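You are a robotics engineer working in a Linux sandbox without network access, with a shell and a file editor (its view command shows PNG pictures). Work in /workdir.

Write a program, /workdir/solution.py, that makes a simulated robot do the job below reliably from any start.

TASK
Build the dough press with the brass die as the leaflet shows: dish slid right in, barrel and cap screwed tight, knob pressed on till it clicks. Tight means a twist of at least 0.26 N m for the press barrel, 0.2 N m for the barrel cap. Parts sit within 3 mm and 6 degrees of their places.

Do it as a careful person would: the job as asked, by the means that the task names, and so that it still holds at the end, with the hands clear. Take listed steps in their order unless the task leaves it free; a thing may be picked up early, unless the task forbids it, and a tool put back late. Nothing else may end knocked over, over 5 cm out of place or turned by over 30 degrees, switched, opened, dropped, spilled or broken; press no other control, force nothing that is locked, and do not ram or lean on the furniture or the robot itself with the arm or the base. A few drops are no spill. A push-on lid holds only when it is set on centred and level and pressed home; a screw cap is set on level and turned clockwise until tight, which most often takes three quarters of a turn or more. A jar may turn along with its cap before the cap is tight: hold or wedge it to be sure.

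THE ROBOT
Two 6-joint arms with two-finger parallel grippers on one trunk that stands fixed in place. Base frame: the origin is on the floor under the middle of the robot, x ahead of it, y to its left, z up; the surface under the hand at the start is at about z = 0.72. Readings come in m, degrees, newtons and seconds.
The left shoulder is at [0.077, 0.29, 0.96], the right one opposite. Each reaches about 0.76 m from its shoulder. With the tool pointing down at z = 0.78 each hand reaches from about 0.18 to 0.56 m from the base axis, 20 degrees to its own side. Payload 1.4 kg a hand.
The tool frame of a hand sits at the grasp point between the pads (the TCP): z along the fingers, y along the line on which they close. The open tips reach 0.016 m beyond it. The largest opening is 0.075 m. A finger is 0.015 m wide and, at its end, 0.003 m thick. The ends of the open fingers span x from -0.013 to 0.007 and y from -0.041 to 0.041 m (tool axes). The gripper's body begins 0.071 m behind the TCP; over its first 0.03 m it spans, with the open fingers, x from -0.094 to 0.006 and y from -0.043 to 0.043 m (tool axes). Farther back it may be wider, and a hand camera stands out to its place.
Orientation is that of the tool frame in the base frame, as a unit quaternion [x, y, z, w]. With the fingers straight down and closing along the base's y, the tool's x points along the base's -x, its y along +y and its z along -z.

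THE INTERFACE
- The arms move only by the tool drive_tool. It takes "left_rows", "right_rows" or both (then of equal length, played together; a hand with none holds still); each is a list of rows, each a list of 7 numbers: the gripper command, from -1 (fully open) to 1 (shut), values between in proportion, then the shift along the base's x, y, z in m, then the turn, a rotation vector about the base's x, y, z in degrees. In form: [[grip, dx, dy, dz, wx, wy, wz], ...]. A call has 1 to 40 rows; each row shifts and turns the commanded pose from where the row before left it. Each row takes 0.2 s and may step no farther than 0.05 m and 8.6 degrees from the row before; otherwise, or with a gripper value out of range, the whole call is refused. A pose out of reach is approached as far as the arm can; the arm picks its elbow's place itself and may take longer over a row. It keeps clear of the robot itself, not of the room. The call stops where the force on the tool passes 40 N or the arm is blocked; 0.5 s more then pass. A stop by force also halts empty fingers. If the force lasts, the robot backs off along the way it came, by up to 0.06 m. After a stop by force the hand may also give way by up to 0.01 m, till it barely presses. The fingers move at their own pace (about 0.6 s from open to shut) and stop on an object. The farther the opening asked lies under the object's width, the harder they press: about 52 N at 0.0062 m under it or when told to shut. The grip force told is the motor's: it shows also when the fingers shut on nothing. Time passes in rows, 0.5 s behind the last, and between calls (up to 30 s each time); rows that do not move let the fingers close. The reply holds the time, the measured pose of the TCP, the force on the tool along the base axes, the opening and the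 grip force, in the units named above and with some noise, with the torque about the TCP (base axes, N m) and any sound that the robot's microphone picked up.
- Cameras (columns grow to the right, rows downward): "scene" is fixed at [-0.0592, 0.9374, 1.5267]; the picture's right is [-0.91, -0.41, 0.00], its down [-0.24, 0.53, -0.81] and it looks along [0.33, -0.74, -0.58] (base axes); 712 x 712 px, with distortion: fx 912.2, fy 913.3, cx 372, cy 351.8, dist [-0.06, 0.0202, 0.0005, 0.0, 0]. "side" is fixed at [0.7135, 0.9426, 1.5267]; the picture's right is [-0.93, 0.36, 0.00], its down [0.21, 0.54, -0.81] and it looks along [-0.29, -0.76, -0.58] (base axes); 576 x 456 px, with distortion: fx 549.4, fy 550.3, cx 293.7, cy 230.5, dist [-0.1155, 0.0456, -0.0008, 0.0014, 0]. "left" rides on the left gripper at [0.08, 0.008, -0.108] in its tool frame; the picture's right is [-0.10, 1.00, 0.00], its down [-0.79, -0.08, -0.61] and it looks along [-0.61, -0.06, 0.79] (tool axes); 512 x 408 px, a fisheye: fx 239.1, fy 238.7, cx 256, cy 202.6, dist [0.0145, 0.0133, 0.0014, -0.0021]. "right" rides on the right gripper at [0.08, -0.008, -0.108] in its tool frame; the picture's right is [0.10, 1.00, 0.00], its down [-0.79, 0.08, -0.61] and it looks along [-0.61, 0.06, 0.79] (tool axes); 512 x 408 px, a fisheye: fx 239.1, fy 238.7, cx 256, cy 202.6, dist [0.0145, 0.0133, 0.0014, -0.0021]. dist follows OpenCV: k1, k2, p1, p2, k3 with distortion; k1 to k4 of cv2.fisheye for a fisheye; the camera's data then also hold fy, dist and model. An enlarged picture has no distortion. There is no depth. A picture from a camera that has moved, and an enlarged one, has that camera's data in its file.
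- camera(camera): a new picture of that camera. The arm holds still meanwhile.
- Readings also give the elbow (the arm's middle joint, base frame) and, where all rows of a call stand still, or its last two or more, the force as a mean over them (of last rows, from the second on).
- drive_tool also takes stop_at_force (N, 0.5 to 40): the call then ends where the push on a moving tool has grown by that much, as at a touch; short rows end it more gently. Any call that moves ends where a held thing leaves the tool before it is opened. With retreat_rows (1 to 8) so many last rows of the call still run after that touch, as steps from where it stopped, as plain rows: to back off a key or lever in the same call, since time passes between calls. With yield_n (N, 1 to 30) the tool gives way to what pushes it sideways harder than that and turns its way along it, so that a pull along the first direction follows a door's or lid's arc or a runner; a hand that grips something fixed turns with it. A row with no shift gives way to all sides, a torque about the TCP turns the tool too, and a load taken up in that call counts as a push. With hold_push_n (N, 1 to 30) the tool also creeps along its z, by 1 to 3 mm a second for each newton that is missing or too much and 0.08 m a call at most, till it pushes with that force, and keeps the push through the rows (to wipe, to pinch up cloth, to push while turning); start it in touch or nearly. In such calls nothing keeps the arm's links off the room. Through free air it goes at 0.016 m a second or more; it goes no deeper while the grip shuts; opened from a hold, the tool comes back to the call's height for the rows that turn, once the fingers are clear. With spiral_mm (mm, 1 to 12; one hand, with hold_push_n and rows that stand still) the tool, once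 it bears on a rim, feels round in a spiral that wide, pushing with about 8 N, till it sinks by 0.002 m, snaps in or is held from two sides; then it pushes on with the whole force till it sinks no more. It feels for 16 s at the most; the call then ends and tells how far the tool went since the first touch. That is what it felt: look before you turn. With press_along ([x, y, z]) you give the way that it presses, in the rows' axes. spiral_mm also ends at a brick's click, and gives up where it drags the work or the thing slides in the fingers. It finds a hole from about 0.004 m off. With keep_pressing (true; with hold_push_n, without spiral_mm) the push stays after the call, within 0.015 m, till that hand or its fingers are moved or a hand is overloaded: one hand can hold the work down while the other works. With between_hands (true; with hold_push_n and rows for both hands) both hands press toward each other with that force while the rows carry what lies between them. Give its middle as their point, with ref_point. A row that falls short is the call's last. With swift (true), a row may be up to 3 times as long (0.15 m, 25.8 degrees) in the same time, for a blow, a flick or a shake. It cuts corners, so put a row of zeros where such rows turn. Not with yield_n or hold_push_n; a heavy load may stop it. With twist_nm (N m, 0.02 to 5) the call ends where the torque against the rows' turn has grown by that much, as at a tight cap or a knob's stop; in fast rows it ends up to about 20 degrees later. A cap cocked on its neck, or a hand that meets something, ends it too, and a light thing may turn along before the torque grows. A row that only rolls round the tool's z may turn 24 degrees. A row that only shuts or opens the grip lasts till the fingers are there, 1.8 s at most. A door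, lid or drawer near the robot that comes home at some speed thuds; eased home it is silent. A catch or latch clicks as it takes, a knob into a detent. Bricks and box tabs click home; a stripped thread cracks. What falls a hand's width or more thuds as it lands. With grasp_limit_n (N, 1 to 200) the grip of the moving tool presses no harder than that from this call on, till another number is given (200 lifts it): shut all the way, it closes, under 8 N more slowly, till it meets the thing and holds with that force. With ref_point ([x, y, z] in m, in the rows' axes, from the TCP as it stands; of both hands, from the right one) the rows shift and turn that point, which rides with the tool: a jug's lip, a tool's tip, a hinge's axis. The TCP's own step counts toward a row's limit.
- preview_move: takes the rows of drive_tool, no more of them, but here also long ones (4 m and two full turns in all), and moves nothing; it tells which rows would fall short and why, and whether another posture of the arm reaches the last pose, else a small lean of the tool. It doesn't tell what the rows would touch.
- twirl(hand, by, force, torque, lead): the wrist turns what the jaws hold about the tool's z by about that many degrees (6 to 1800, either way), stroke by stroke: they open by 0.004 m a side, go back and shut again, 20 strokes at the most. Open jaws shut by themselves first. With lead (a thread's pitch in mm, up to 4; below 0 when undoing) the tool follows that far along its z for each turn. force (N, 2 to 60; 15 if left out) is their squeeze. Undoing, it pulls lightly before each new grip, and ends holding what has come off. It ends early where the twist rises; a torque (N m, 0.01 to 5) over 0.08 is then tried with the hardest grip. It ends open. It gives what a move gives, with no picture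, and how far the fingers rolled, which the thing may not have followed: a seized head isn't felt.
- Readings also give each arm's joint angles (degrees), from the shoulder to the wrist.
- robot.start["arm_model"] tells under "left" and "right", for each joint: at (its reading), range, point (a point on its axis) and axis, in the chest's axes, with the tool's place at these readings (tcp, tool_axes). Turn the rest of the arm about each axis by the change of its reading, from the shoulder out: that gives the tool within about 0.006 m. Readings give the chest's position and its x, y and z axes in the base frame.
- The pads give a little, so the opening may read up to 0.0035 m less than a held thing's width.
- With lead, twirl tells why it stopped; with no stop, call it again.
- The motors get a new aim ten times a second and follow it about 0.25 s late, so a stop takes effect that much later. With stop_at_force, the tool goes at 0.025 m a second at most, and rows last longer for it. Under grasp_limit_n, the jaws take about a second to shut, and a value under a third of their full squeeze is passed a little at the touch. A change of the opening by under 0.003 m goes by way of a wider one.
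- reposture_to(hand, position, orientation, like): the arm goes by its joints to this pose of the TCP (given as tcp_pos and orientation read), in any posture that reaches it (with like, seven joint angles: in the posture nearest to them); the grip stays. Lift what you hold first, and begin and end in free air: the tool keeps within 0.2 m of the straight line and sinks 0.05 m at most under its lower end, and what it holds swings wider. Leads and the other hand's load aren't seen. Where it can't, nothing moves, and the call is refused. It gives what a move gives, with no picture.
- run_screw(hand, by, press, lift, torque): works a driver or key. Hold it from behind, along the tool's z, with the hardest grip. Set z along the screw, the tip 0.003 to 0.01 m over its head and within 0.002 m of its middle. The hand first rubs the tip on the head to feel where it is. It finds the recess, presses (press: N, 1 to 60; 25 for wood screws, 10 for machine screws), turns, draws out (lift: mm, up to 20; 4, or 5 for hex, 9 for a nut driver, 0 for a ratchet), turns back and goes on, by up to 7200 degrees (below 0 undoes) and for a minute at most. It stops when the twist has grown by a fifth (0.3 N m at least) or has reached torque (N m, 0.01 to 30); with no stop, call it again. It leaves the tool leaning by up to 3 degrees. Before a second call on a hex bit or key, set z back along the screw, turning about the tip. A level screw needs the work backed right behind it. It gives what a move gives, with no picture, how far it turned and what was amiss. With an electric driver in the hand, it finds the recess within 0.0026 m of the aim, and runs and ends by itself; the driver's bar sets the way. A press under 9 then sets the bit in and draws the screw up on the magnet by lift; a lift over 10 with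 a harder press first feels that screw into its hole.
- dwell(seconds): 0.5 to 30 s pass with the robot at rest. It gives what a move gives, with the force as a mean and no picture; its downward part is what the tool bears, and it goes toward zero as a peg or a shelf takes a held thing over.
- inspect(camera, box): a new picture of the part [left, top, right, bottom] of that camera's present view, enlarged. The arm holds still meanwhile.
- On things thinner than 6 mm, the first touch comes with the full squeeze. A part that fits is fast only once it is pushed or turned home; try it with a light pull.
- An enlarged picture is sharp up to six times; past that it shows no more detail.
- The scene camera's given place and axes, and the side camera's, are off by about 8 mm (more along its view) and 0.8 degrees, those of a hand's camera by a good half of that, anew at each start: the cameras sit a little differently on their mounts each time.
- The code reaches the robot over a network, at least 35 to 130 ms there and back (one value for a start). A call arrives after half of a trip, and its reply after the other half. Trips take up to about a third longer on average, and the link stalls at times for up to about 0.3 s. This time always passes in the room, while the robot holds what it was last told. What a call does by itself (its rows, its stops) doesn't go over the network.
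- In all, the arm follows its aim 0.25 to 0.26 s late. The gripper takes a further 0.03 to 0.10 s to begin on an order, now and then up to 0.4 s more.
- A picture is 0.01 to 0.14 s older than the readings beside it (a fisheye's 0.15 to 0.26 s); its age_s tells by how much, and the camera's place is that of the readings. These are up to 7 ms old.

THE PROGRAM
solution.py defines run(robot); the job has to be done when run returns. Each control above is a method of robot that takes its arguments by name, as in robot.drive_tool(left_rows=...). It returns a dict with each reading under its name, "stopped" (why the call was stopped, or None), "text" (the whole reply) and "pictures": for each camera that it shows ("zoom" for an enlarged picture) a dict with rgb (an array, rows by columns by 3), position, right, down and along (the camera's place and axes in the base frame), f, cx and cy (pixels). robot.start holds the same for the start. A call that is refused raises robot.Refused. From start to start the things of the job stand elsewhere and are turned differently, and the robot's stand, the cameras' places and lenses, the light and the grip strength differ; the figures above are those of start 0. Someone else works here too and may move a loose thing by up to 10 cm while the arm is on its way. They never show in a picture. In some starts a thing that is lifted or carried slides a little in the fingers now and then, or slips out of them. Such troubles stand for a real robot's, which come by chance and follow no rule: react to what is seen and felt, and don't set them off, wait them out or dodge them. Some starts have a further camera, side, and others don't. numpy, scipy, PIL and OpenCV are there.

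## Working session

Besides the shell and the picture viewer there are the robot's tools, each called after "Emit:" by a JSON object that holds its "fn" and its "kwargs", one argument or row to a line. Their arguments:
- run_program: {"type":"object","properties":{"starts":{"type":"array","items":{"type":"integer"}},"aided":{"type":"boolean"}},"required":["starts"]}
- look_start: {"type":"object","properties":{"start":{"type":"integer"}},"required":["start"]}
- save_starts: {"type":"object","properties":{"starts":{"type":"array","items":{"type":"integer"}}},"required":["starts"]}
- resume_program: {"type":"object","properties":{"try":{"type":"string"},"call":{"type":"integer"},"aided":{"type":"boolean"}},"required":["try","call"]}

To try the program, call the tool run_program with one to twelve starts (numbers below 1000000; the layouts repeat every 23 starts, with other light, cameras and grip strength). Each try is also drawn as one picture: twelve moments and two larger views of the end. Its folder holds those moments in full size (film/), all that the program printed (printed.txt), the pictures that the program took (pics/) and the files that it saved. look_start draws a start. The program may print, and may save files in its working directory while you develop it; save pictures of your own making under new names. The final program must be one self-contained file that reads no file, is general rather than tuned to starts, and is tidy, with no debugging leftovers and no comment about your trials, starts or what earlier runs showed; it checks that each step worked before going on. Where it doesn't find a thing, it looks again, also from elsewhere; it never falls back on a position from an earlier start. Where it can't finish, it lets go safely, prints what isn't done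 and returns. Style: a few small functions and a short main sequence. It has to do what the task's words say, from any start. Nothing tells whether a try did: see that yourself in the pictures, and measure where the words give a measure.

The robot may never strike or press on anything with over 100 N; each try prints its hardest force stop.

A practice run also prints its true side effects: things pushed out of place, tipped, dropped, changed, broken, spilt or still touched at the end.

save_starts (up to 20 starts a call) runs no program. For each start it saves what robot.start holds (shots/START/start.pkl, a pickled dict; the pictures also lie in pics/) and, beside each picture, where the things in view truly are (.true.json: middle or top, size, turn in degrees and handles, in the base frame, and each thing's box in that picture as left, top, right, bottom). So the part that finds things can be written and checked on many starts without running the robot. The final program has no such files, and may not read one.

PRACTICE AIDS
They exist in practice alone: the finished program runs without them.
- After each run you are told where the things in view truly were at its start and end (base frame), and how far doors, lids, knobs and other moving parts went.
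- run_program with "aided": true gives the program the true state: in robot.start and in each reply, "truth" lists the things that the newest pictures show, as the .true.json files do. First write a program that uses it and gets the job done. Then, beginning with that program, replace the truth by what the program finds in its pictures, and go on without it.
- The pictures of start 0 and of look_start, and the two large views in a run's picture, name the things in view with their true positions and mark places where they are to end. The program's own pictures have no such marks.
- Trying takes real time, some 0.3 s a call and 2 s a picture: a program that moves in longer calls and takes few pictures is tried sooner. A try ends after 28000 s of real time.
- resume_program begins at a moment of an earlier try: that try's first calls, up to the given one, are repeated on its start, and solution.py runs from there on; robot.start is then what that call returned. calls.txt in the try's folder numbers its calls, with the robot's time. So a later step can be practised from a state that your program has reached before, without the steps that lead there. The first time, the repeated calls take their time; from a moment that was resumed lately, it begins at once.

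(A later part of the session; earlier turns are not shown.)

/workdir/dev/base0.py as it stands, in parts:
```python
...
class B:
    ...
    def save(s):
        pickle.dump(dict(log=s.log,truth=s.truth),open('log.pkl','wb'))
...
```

View /workdir/runs/035_start236/film.png

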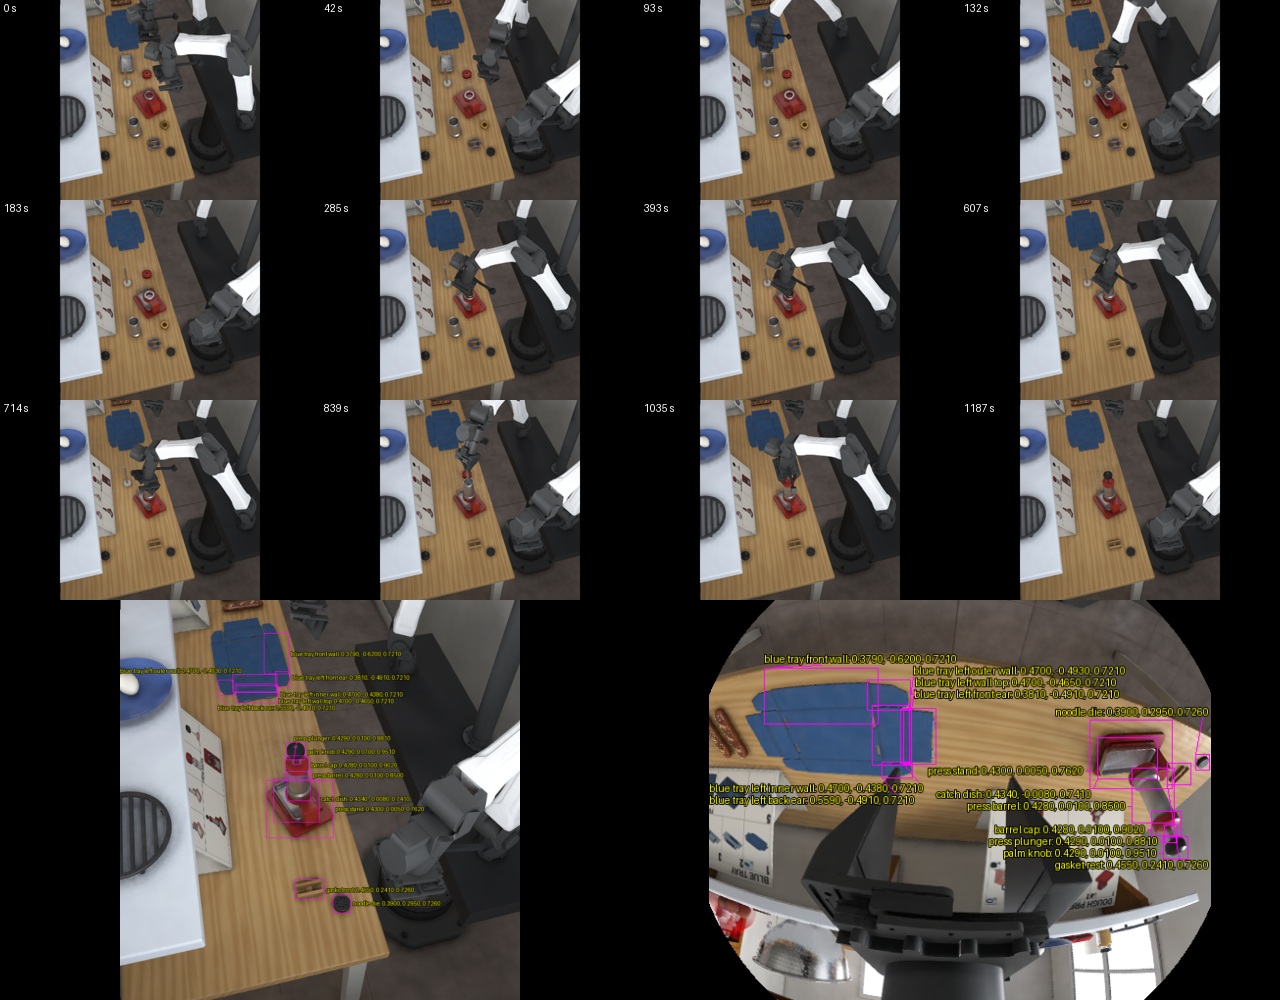

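```bash
cd /workdir && cat src/[1-9]_*.py | cmp - solution.py && echo same_as_tidy_build; python -m py_compile solution.py && wc -l solution.py; grep -n "open(\|truth\|pickle\|imwrite\|\.save(" solution.py; for d in runs/035_start*; do echo "$d calls=$(wc -l < $d/calls.txt) printed=$(wc -c < $d/printed.txt) pics=$(ls $d/pics/*.png 2>/dev/null | wc -l)"; done; ls runs/035_start236; head -5 runs/035_start236/calls.txt; ls runs/035_start236/film
```

```text
same_as_tidy_build
1496 solution.py
runs/035_start235 calls=486 printed=0 pics=77
runs/035_start236 calls=756 printed=0 pics=101
runs/035_start237 calls=519 printed=0 pics=79
runs/035_start238 calls=514 printed=0 pics=78
runs/035_start239 calls=559 printed=0 pics=85
runs/035_start240 calls=484 printed=0 pics=71
runs/035_start241 calls=563 printed=0 pics=79
runs/035_start242 calls=487 printed=0 pics=78
runs/035_start243 calls=591 printed=0 pics=81
runs/035_start245 calls=501 printed=0 pics=71
runs/035_start246 calls=568 printed=0 pics=72
runs/035_start247 calls=538 printed=0 pics=94
calls.txt
film
film.png
pics
printed.txt
solution.py
1 2.7 s drive_tool
2 5.5 s drive_tool
3 5.5 s camera
4 5.7 s inspect
5 8.7 s drive_tool
00_0s.png
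01_42s.png
02_93s.png
03_132s.png
04_183s.png
05_285s.png
06_393s.png
07_607s.png
08_714s.png
09_839s.png
10_1035s.png
11_1187s.png
```

```bash
cd /workdir && grep -n "^def \|^class " solution.py | head -150; tail -60 solution.py
```

```text
26:class Trouble(Exception):
32:def turn(vector):
36:def spin(degrees):
40:def frame(position=(0, 0, 0), rotation=np.eye(3)):
46:def apply(pose, points):
50:def shifted(pose, shift):
54:def nudged(pose, step):
59:def offset(pose, base):
64:def swung(pose, point, rotation):
68:def tilt(pose):
72:def righted(rotation):
77:def heading(vector):
81:def unit(vector):
85:def across(vector, way):
89:def beyond(vector, length):
94:def ramp(value, low, high):
98:def tool(yaw, lean):
103:def drawn_back(pose, length):
108:def along(path, pace, turning=6):
118:def lathe(*profile, size=(0, 0), y=0, count=72):
125:def solid(radius, bottom, top, size=(0, 0), x=0, y=0):
130:def surface(part):
138:def as_balls(pose, points):
142:def distance(points, pose, solids):
153:class Thing:
180:def patch(colour, *profile):
246:def fingertips(opening):
252:def hand_balls(opening):
264:def hand_hulls(opening):
271:def appearances(name, stray):
289:def seat(name):
300:def doubt(level, upward, degrees, yaw=None):
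305:def wood_colour(rgb):
311:def sample(image, pixels):
316:def project(lens, rays):
327:def camera_pose(picture):
332:class View:
505:class Arm:
716:class Bench:
852:def raised(arm, pose, height, back):
863:def crossing(arm, start, goal):
870:def cheapest(plans, name):
886:def gripping(name, place, yaw, lean):
893:def rolled(grasp):
898:def hover(name):
903:def effort(arm, place, lean):
907:def plan_round(bench, name):
930:def plan_dish(bench):
959:def plan_toppled(bench, name):
972:def plan_upturned(bench):
985:def plan_strokes(bench, name):
1006:def bulk(name, pose):
1010:def candidates(view, name, middle, stray):
1026:def resting(name):
1031:def locate(bench, arm, name):
1045:def rest_under(view, gasket):
1055:def perforated(view, pose):
1062:def hollow(view, pose):
1067:def identify(bench, arm, name, likely, stray):
1087:def survey(bench, middle, names):
1104:def search(bench, needed, also=()):
1117:def see_press(bench, view, name, pose, doubts):
1130:def line_up(bench, arm, doubts):
1143:def check_loose(bench, arm):
1152:def over_seat(bench, arm, name):
1176:def solve_errors(bench, stand_sights, finger_sights):
1199:def calibrate(bench):
1234:def take(bench, arm, name, grasp):
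1254:def over(arm, spot, height, by=0):
1259:def set_down(bench, arm):
1273:def roll_over(bench):
1284:def put_on(bench, arm, by):
1308:def slide_dish(bench, arm, entry):
1344:def place(bench, name):
1363:def stroke(arm, axis, degrees, **options):
1370:def is_tight(arm, axis):
1380:def screw(bench, arm, name, height, lean, first, last):
1395:def press_home(bench, arm, height, lean, yaw):
1403:def fasten(bench, name):
1420:def lies_ready(bench, name):
1429:def fit_part(bench, name):
1442:def build_up_to(bench, last):
1448:def prepare(bench):
1457:def clear_hands(bench):
1474:def attempt(bench, step, *arguments):
1485:def run(robot):
        raise Trouble(f'the {name} is not home')
    del bench.places[name]
    bench.built.append(name)


def build_up_to(bench, last):
    """Fits a part, after any earlier one that has come off again."""
    while last not in bench.built:
        fit_part(bench, PARTS[len(bench.built)])


def prepare(bench):
    search(bench, ['stand'])
    if not all(arm.calibrated for arm in bench.arms):
        calibrate(bench)
    search(bench, PARTS, ['noodle die'])


# ---------------------------------------------------------------- when a step has not worked

def clear_hands(bench):
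    """Leaves both hands empty and above the things."""
    for arm in bench.arms:
        if arm.load and arm.way_out:
            arm.move(*arm.way_out)
        if arm.load and arm.load in bench.unsure:
            with suppress(Trouble):
                set_down(bench, arm)
        if arm.load and arm.load in bench.unsure:
            with suppress(Trouble):
                arm.feel(np.r_[arm.held()[:2, 3], TABLE])
        if arm.load:
            arm.let_go()
        if arm.pose()[2, 3] < TABLE + 0.2 or bench.built and bench.at_press(arm.pose()):
            arm.move(raised(arm, drawn_back(arm.pose(), 0.04), 0.2, 0))


def attempt(bench, step, *arguments):
    """Does a step; where it goes wrong, frees the hands and begins it afresh."""
    for tries_left in range(7, -1, -1):
        try:
            return step(bench, *arguments)
        except Trouble:
            clear_hands(bench)
            if not tries_left:
                raise


def run(robot):
    bench = Bench(robot)
    try:
        attempt(bench, prepare)
        for name in PARTS:
            attempt(bench, build_up_to, name)
        for arm in bench.arms:
            attempt(bench, Bench.park, arm)
    except Trouble as trouble:
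        print(f'Stopped: {trouble}. Not fitted: {", ".join(PARTS[len(bench.built):]) or "none"}.')
```

```bash
cd /workdir && python - <<'E'
import glob,os
from PIL import Image, ImageDraw
for s in (236,243,246,247,239,241):
    fs=sorted(glob.glob(f'runs/035_start{s}/pics/*.png'))
    W,H=170,140
    n=len(fs); c=11; r=(n+c-1)//c
    sheet=Image.new('RGB',(c*W,r*H))
    for i,f in enumerate(fs):
        im=Image.open(f).convert('RGB').resize((W,H)); ImageDraw.Draw(im).text((2,2),os.path.basename(f)[:-4],fill=(255,255,0))
        sheet.paste(im,((i%c)*W,(i//c)*H))
    sheet.save(f'/tmp/sheet{s}.png')
E
for d in runs/035_start*; do echo $d $(awk '{print $4}' $d/calls.txt | sort | uniq -c | tr '\n' ' ') $(tail -1 $d/calls.txt); done
```

```text
runs/035_start235 4 camera 413 drive_tool 69 inspect 486 883.8 s drive_tool
runs/035_start236 5 camera 659 drive_tool 92 inspect 756 1187.2 s drive_tool
runs/035_start237 4 camera 444 drive_tool 71 inspect 519 895.8 s drive_tool
runs/035_start238 3 camera 440 drive_tool 71 inspect 514 877.5 s drive_tool
runs/035_start239 4 camera 478 drive_tool 77 inspect 559 964.6 s drive_tool
runs/035_start240 2 camera 417 drive_tool 65 inspect 484 835.6 s drive_tool
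runs/035_start241 4 camera 488 drive_tool 71 inspect 563 988.4 s drive_tool
runs/035_start242 3 camera 413 drive_tool 71 inspect 487 869.7 s drive_tool
runs/035_start243 3 camera 514 drive_tool 74 inspect 591 983.1 s drive_tool
runs/035_start245 2 camera 434 drive_tool 65 inspect 501 896.6 s drive_tool
runs/035_start246 2 camera 500 drive_tool 66 inspect 568 958.1 s drive_tool
runs/035_start247 6 camera 448 drive_tool 84 inspect 538 922.6 s drive_tool
```

View /tmp/sheet236.png

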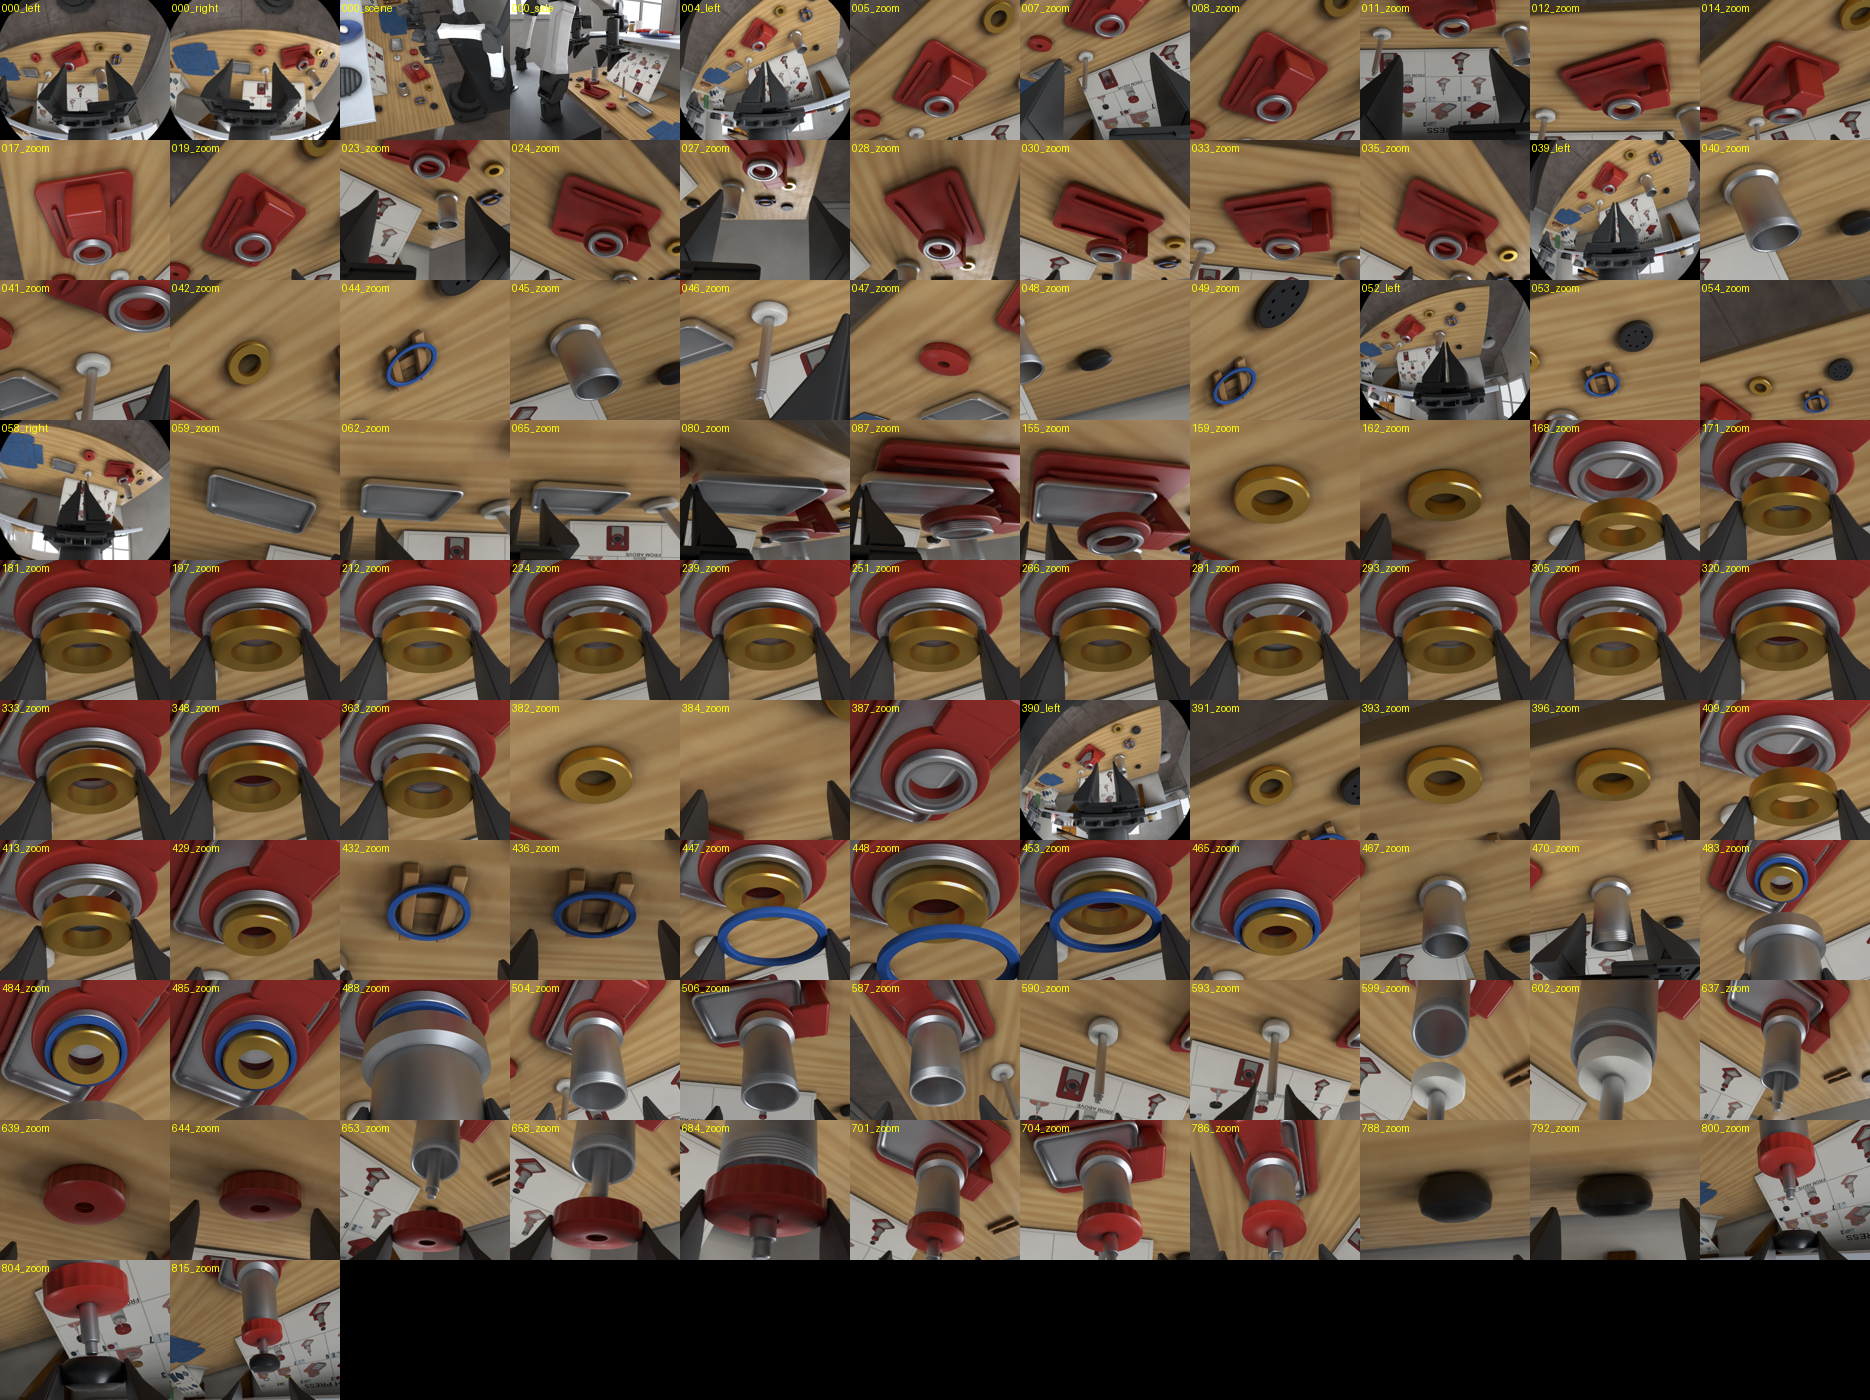

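```bash
cd /workdir && python - <<'E'
import glob,os
from PIL import Image, ImageDraw
groups=[(235,237,238),(239,240,241),(242,243,245),(246,247)]
for g,ss in enumerate(groups):
    W,H=128,104; c=15
    rows=[]
    for s in ss:
        fs=sorted(glob.glob(f'runs/035_start{s}/pics/*.png'))[20:]
        r=(len(fs)+c-1)//c
        sheet=Image.new('RGB',(c*W,r*H+14)); ImageDraw.Draw(sheet).text((2,1),f'start {s}',fill=(255,255,255))
        for i,f in enumerate(fs):
            im=Image.open(f).convert('RGB').resize((W,H)); ImageDraw.Draw(im).text((2,2),os.path.basename(f)[:3],fill=(255,255,0))
            sheet.paste(im,((i%c)*W,14+(i//c)*H))
        rows.append(sheet)
    out=Image.new('RGB',(c*W,sum(r.height for r in rows))); y=0
    for r in rows: out.paste(r,(0,y)); y+=r.height
    out.save(f'/tmp/group{g}.png')
E
```

```text
(no output)
```

View /tmp/group0.png

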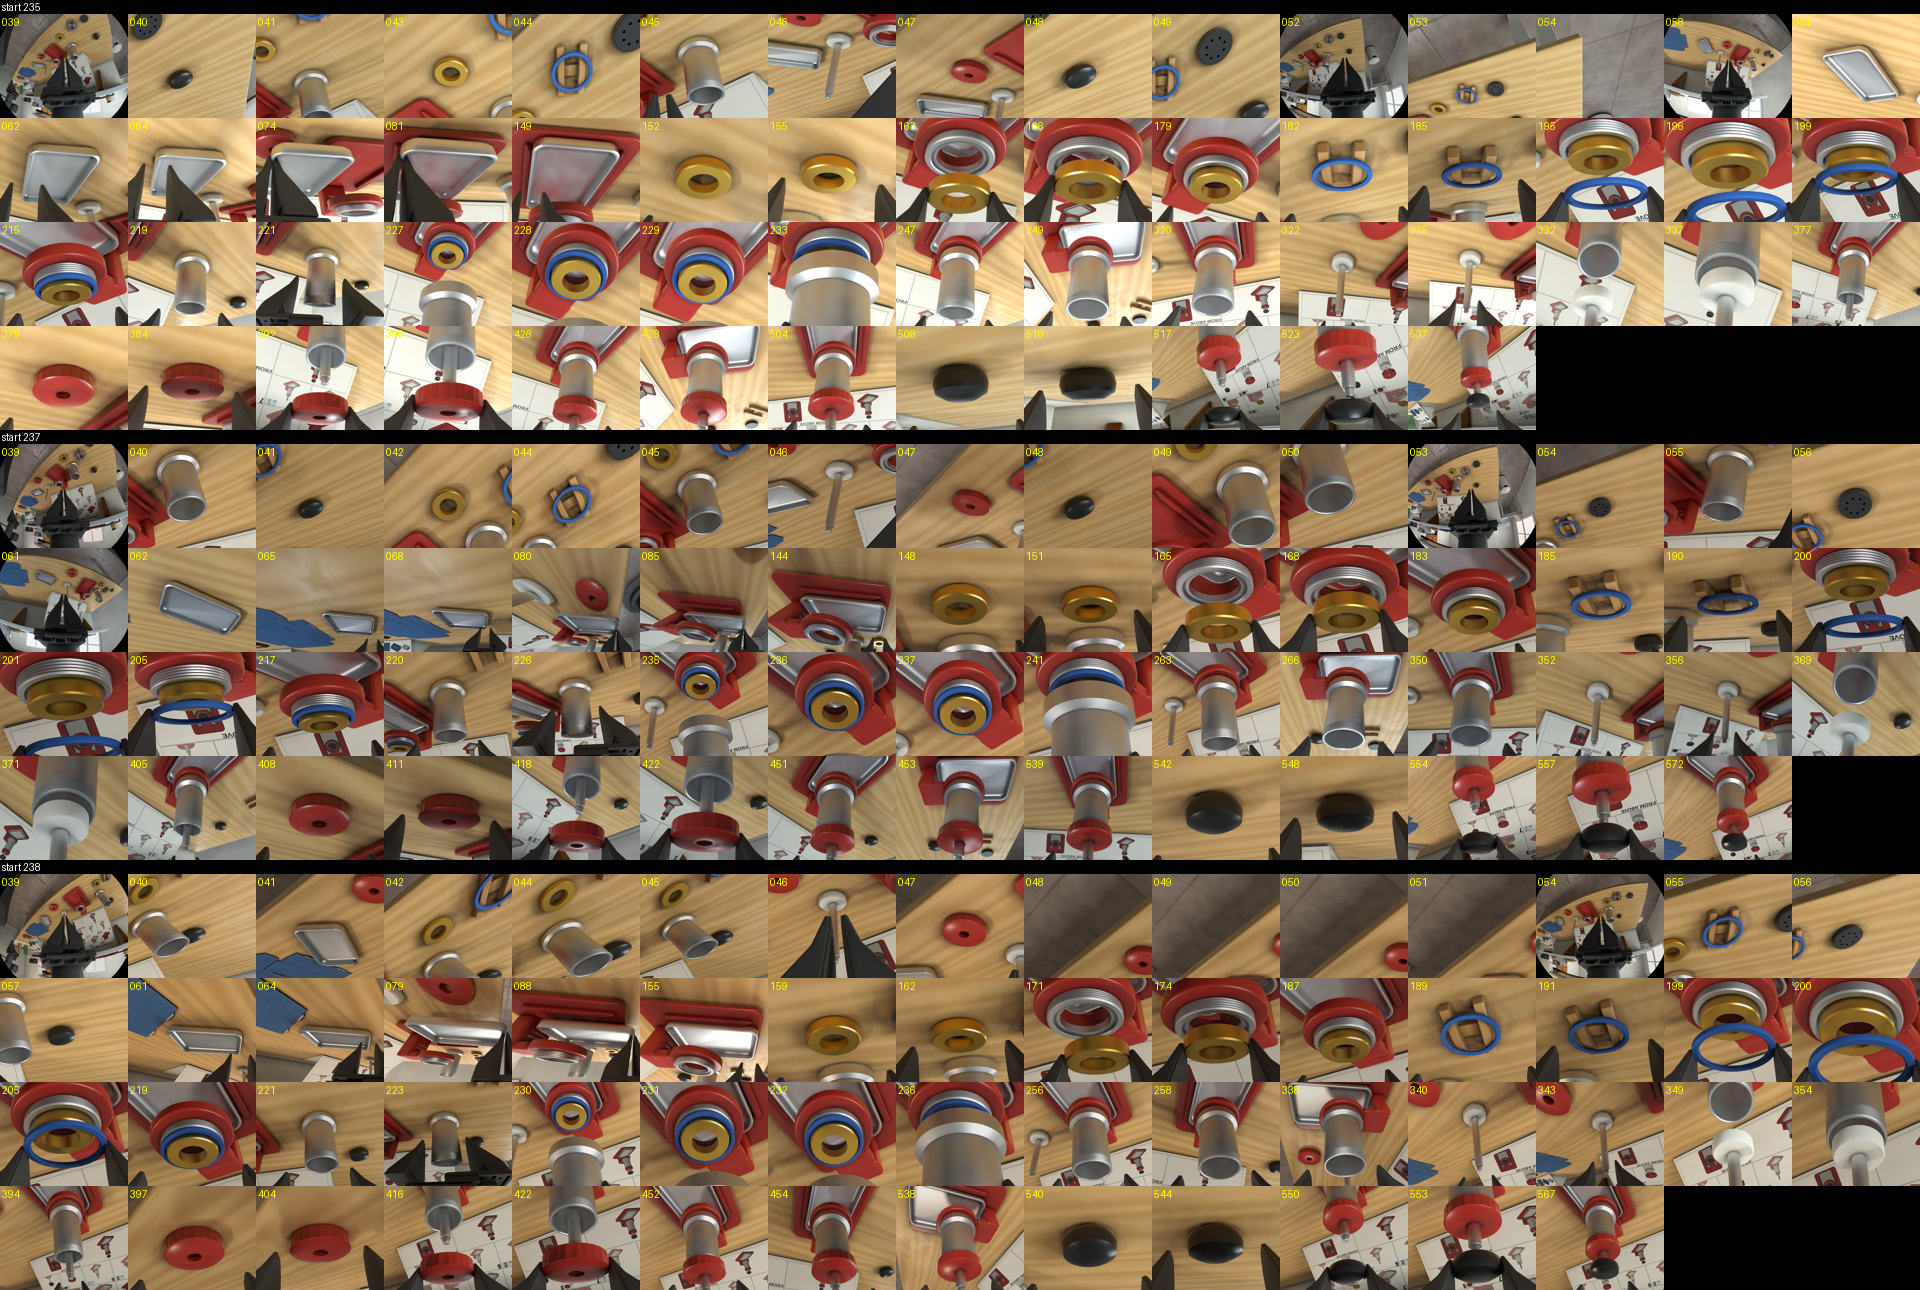

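View /tmp/group1.png

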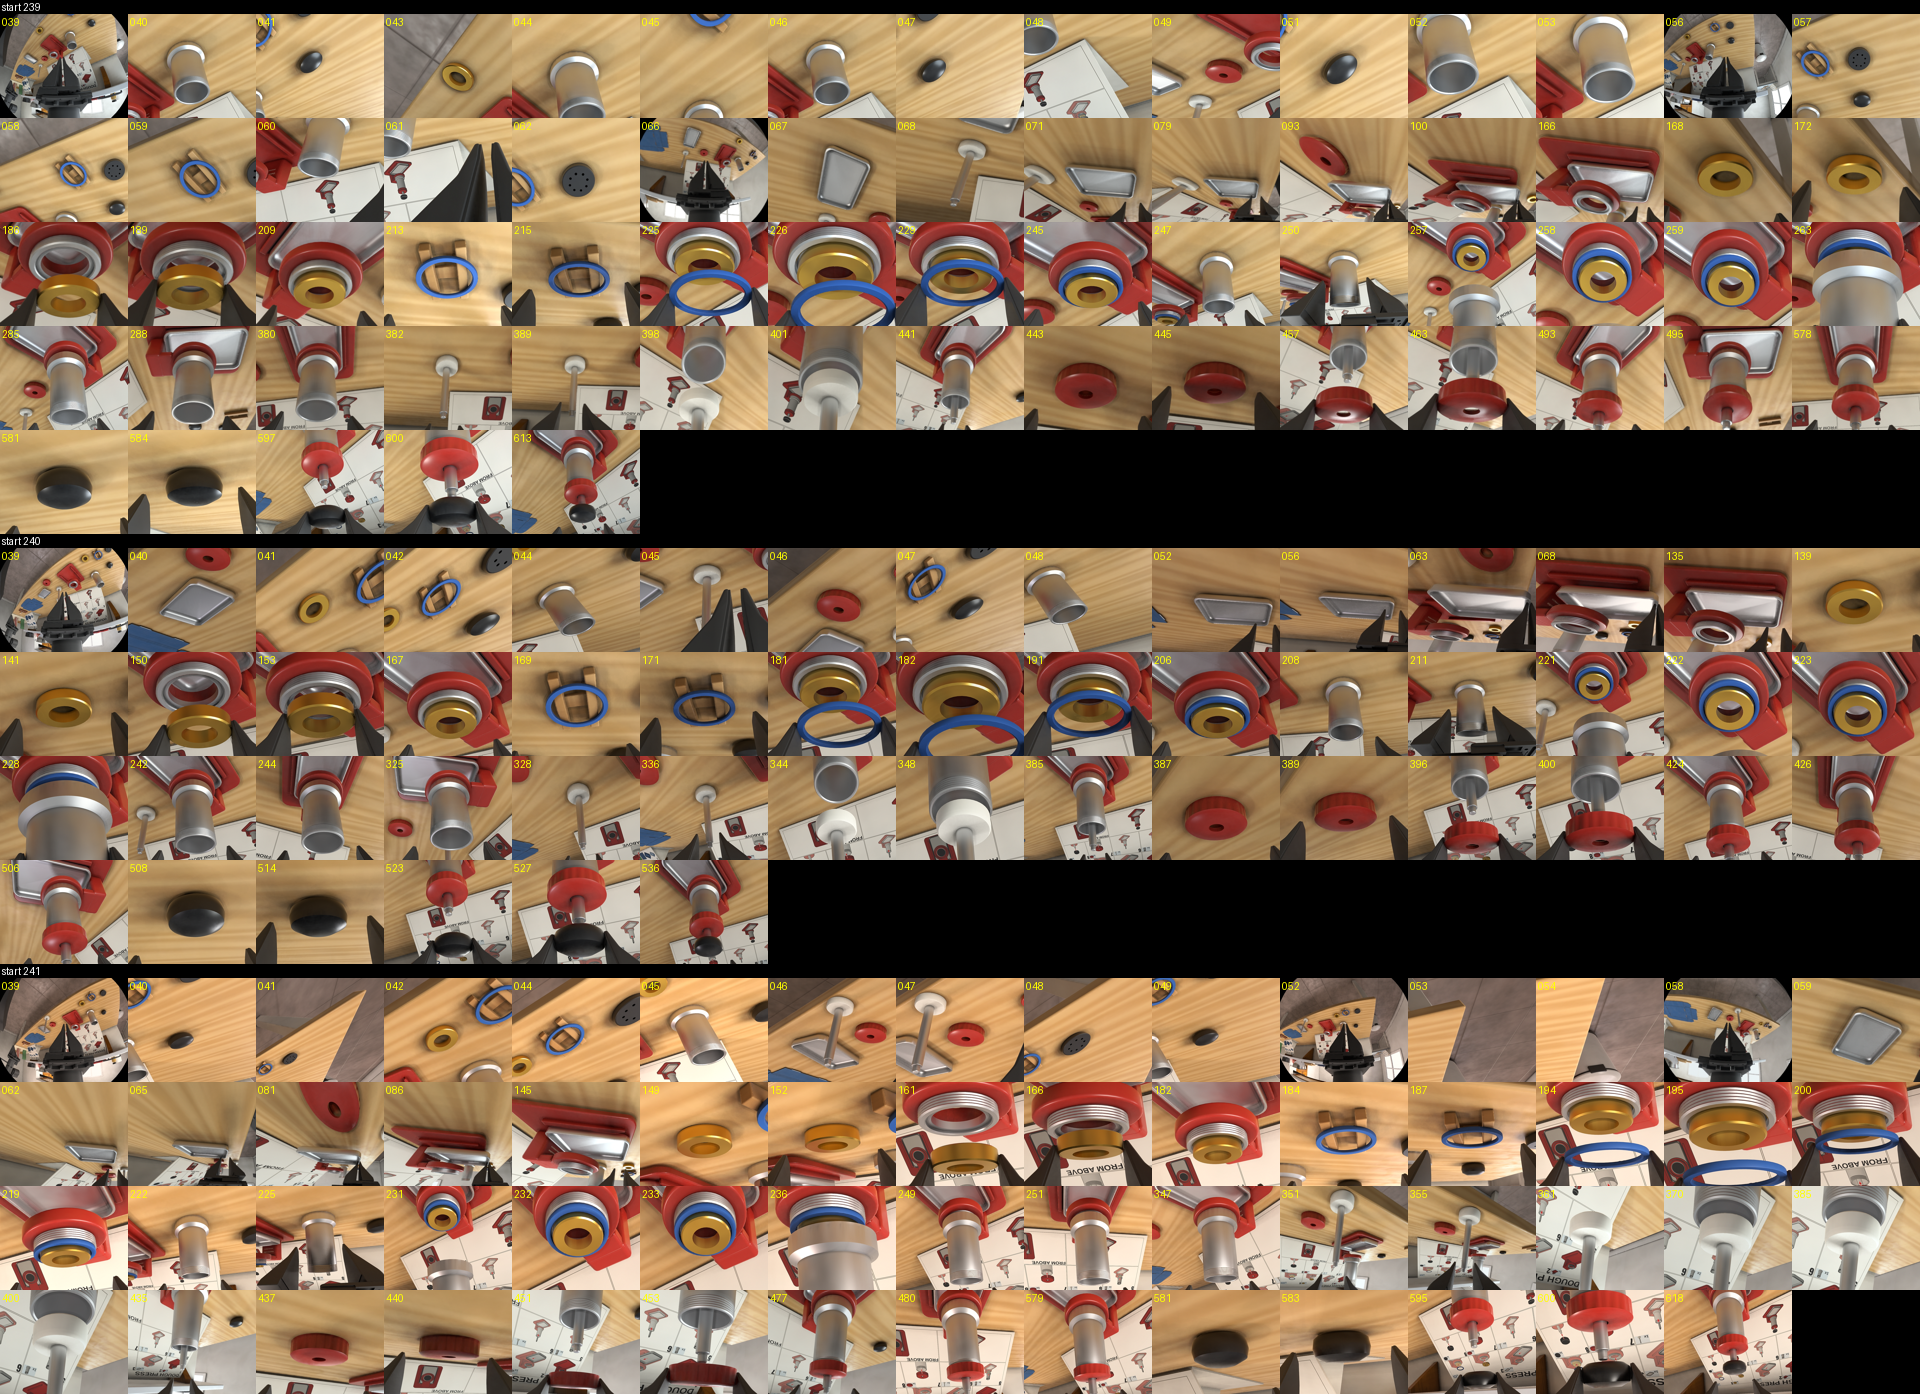

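View /tmp/group2.png

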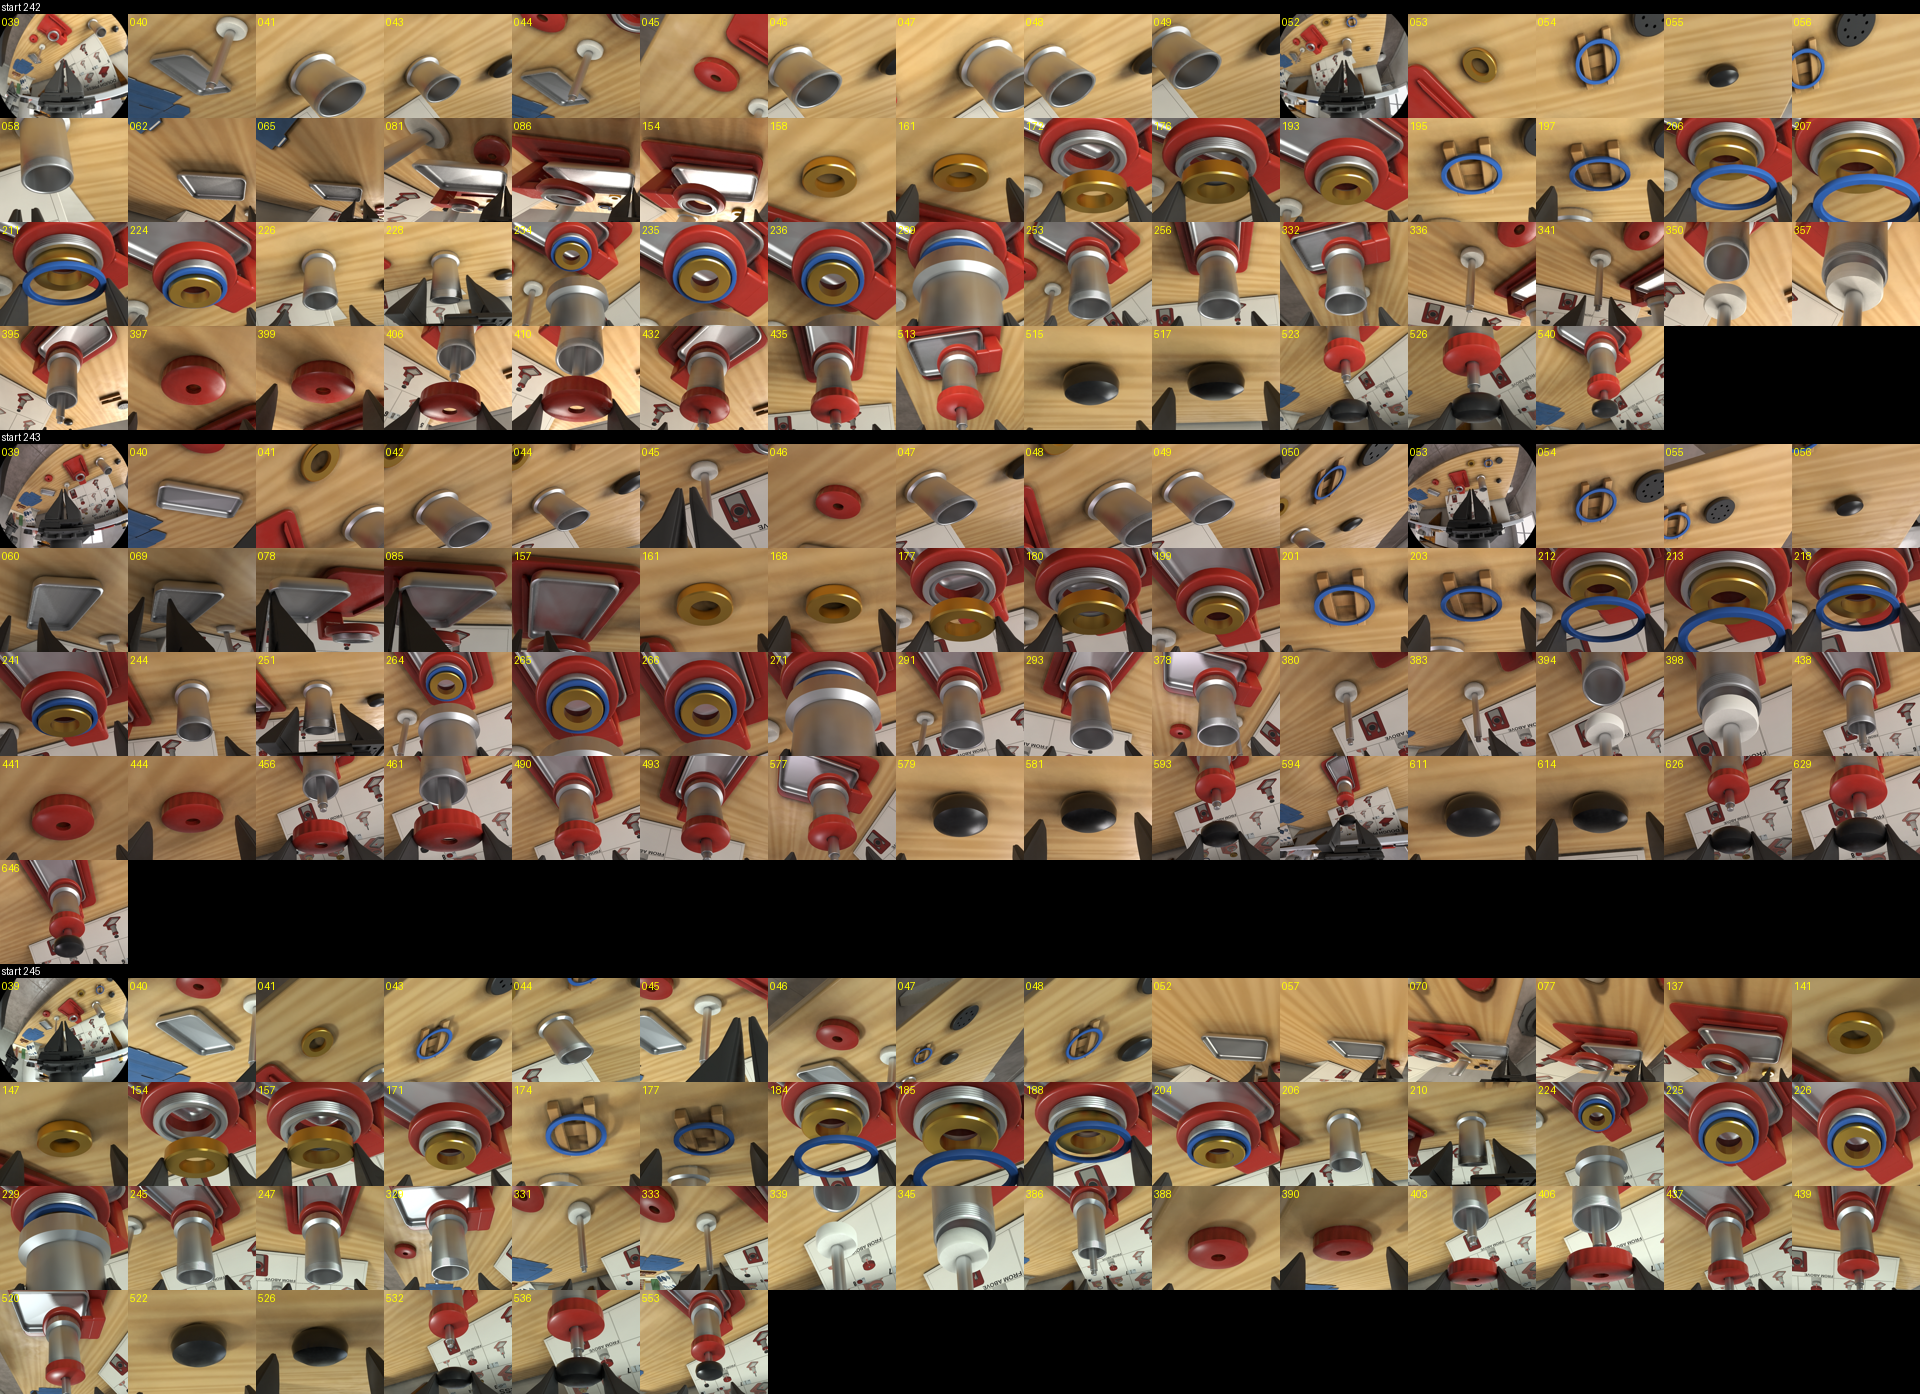

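View /tmp/group3.png

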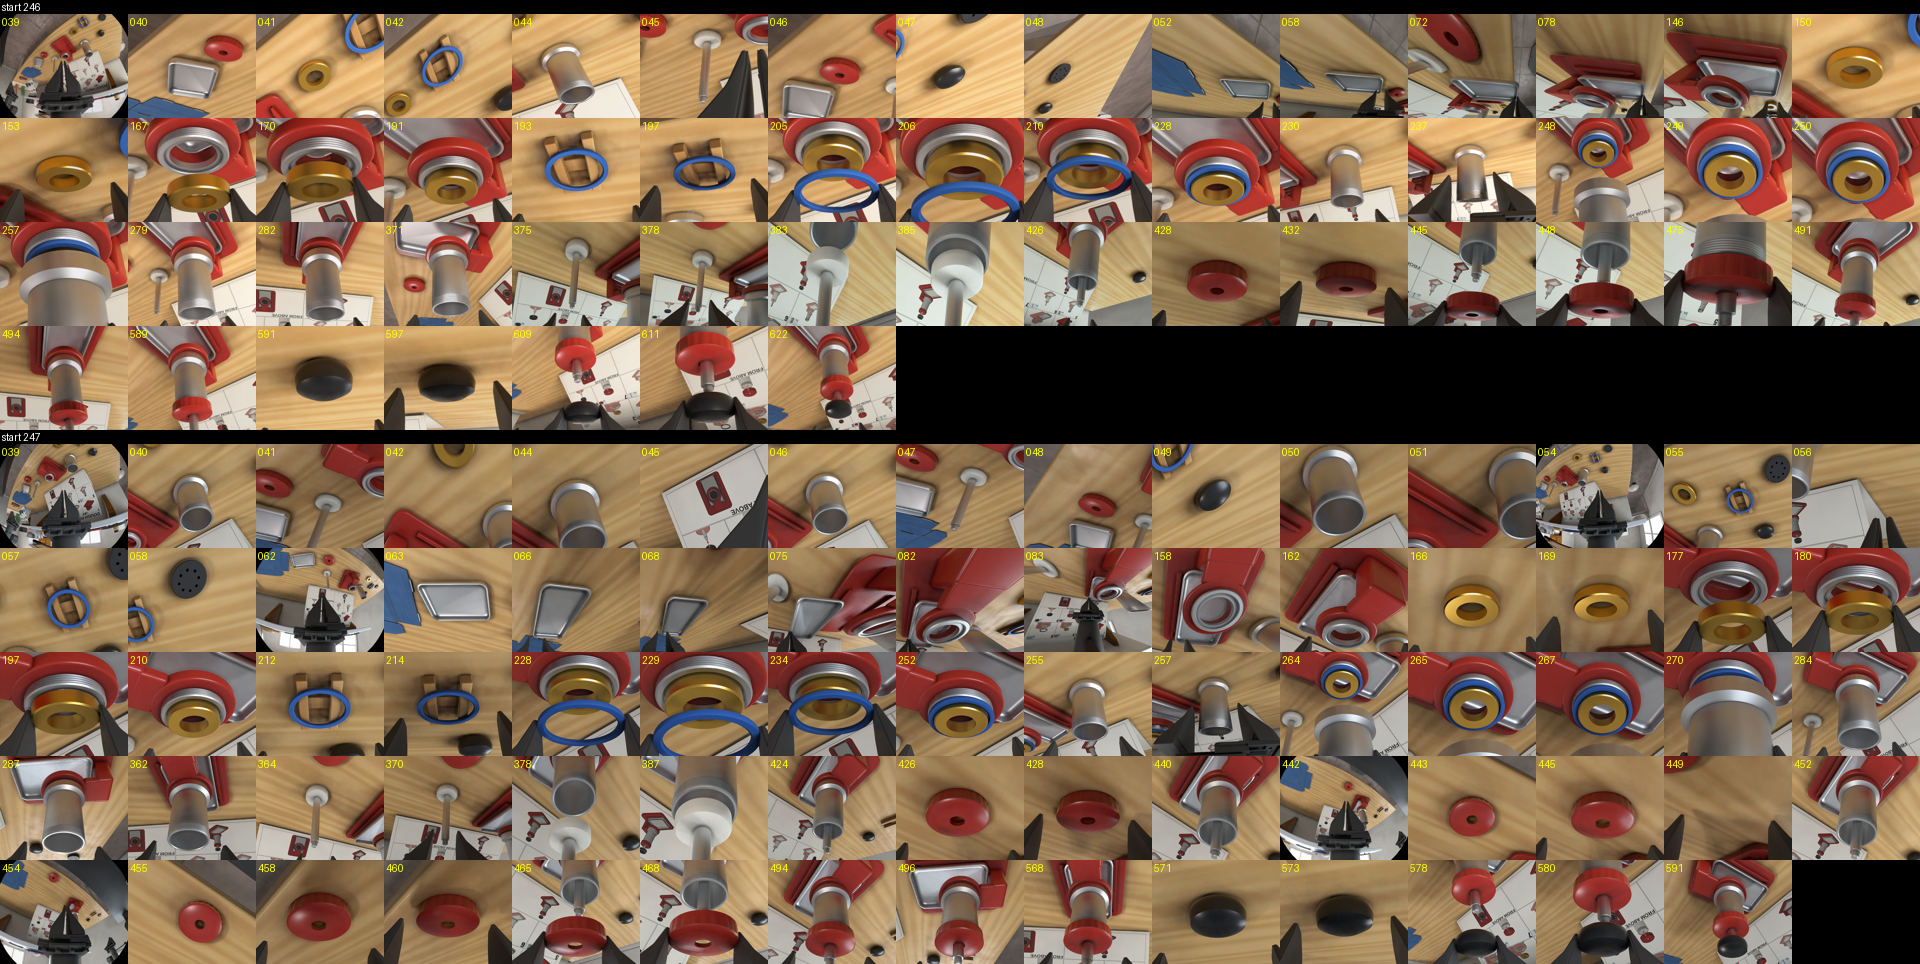

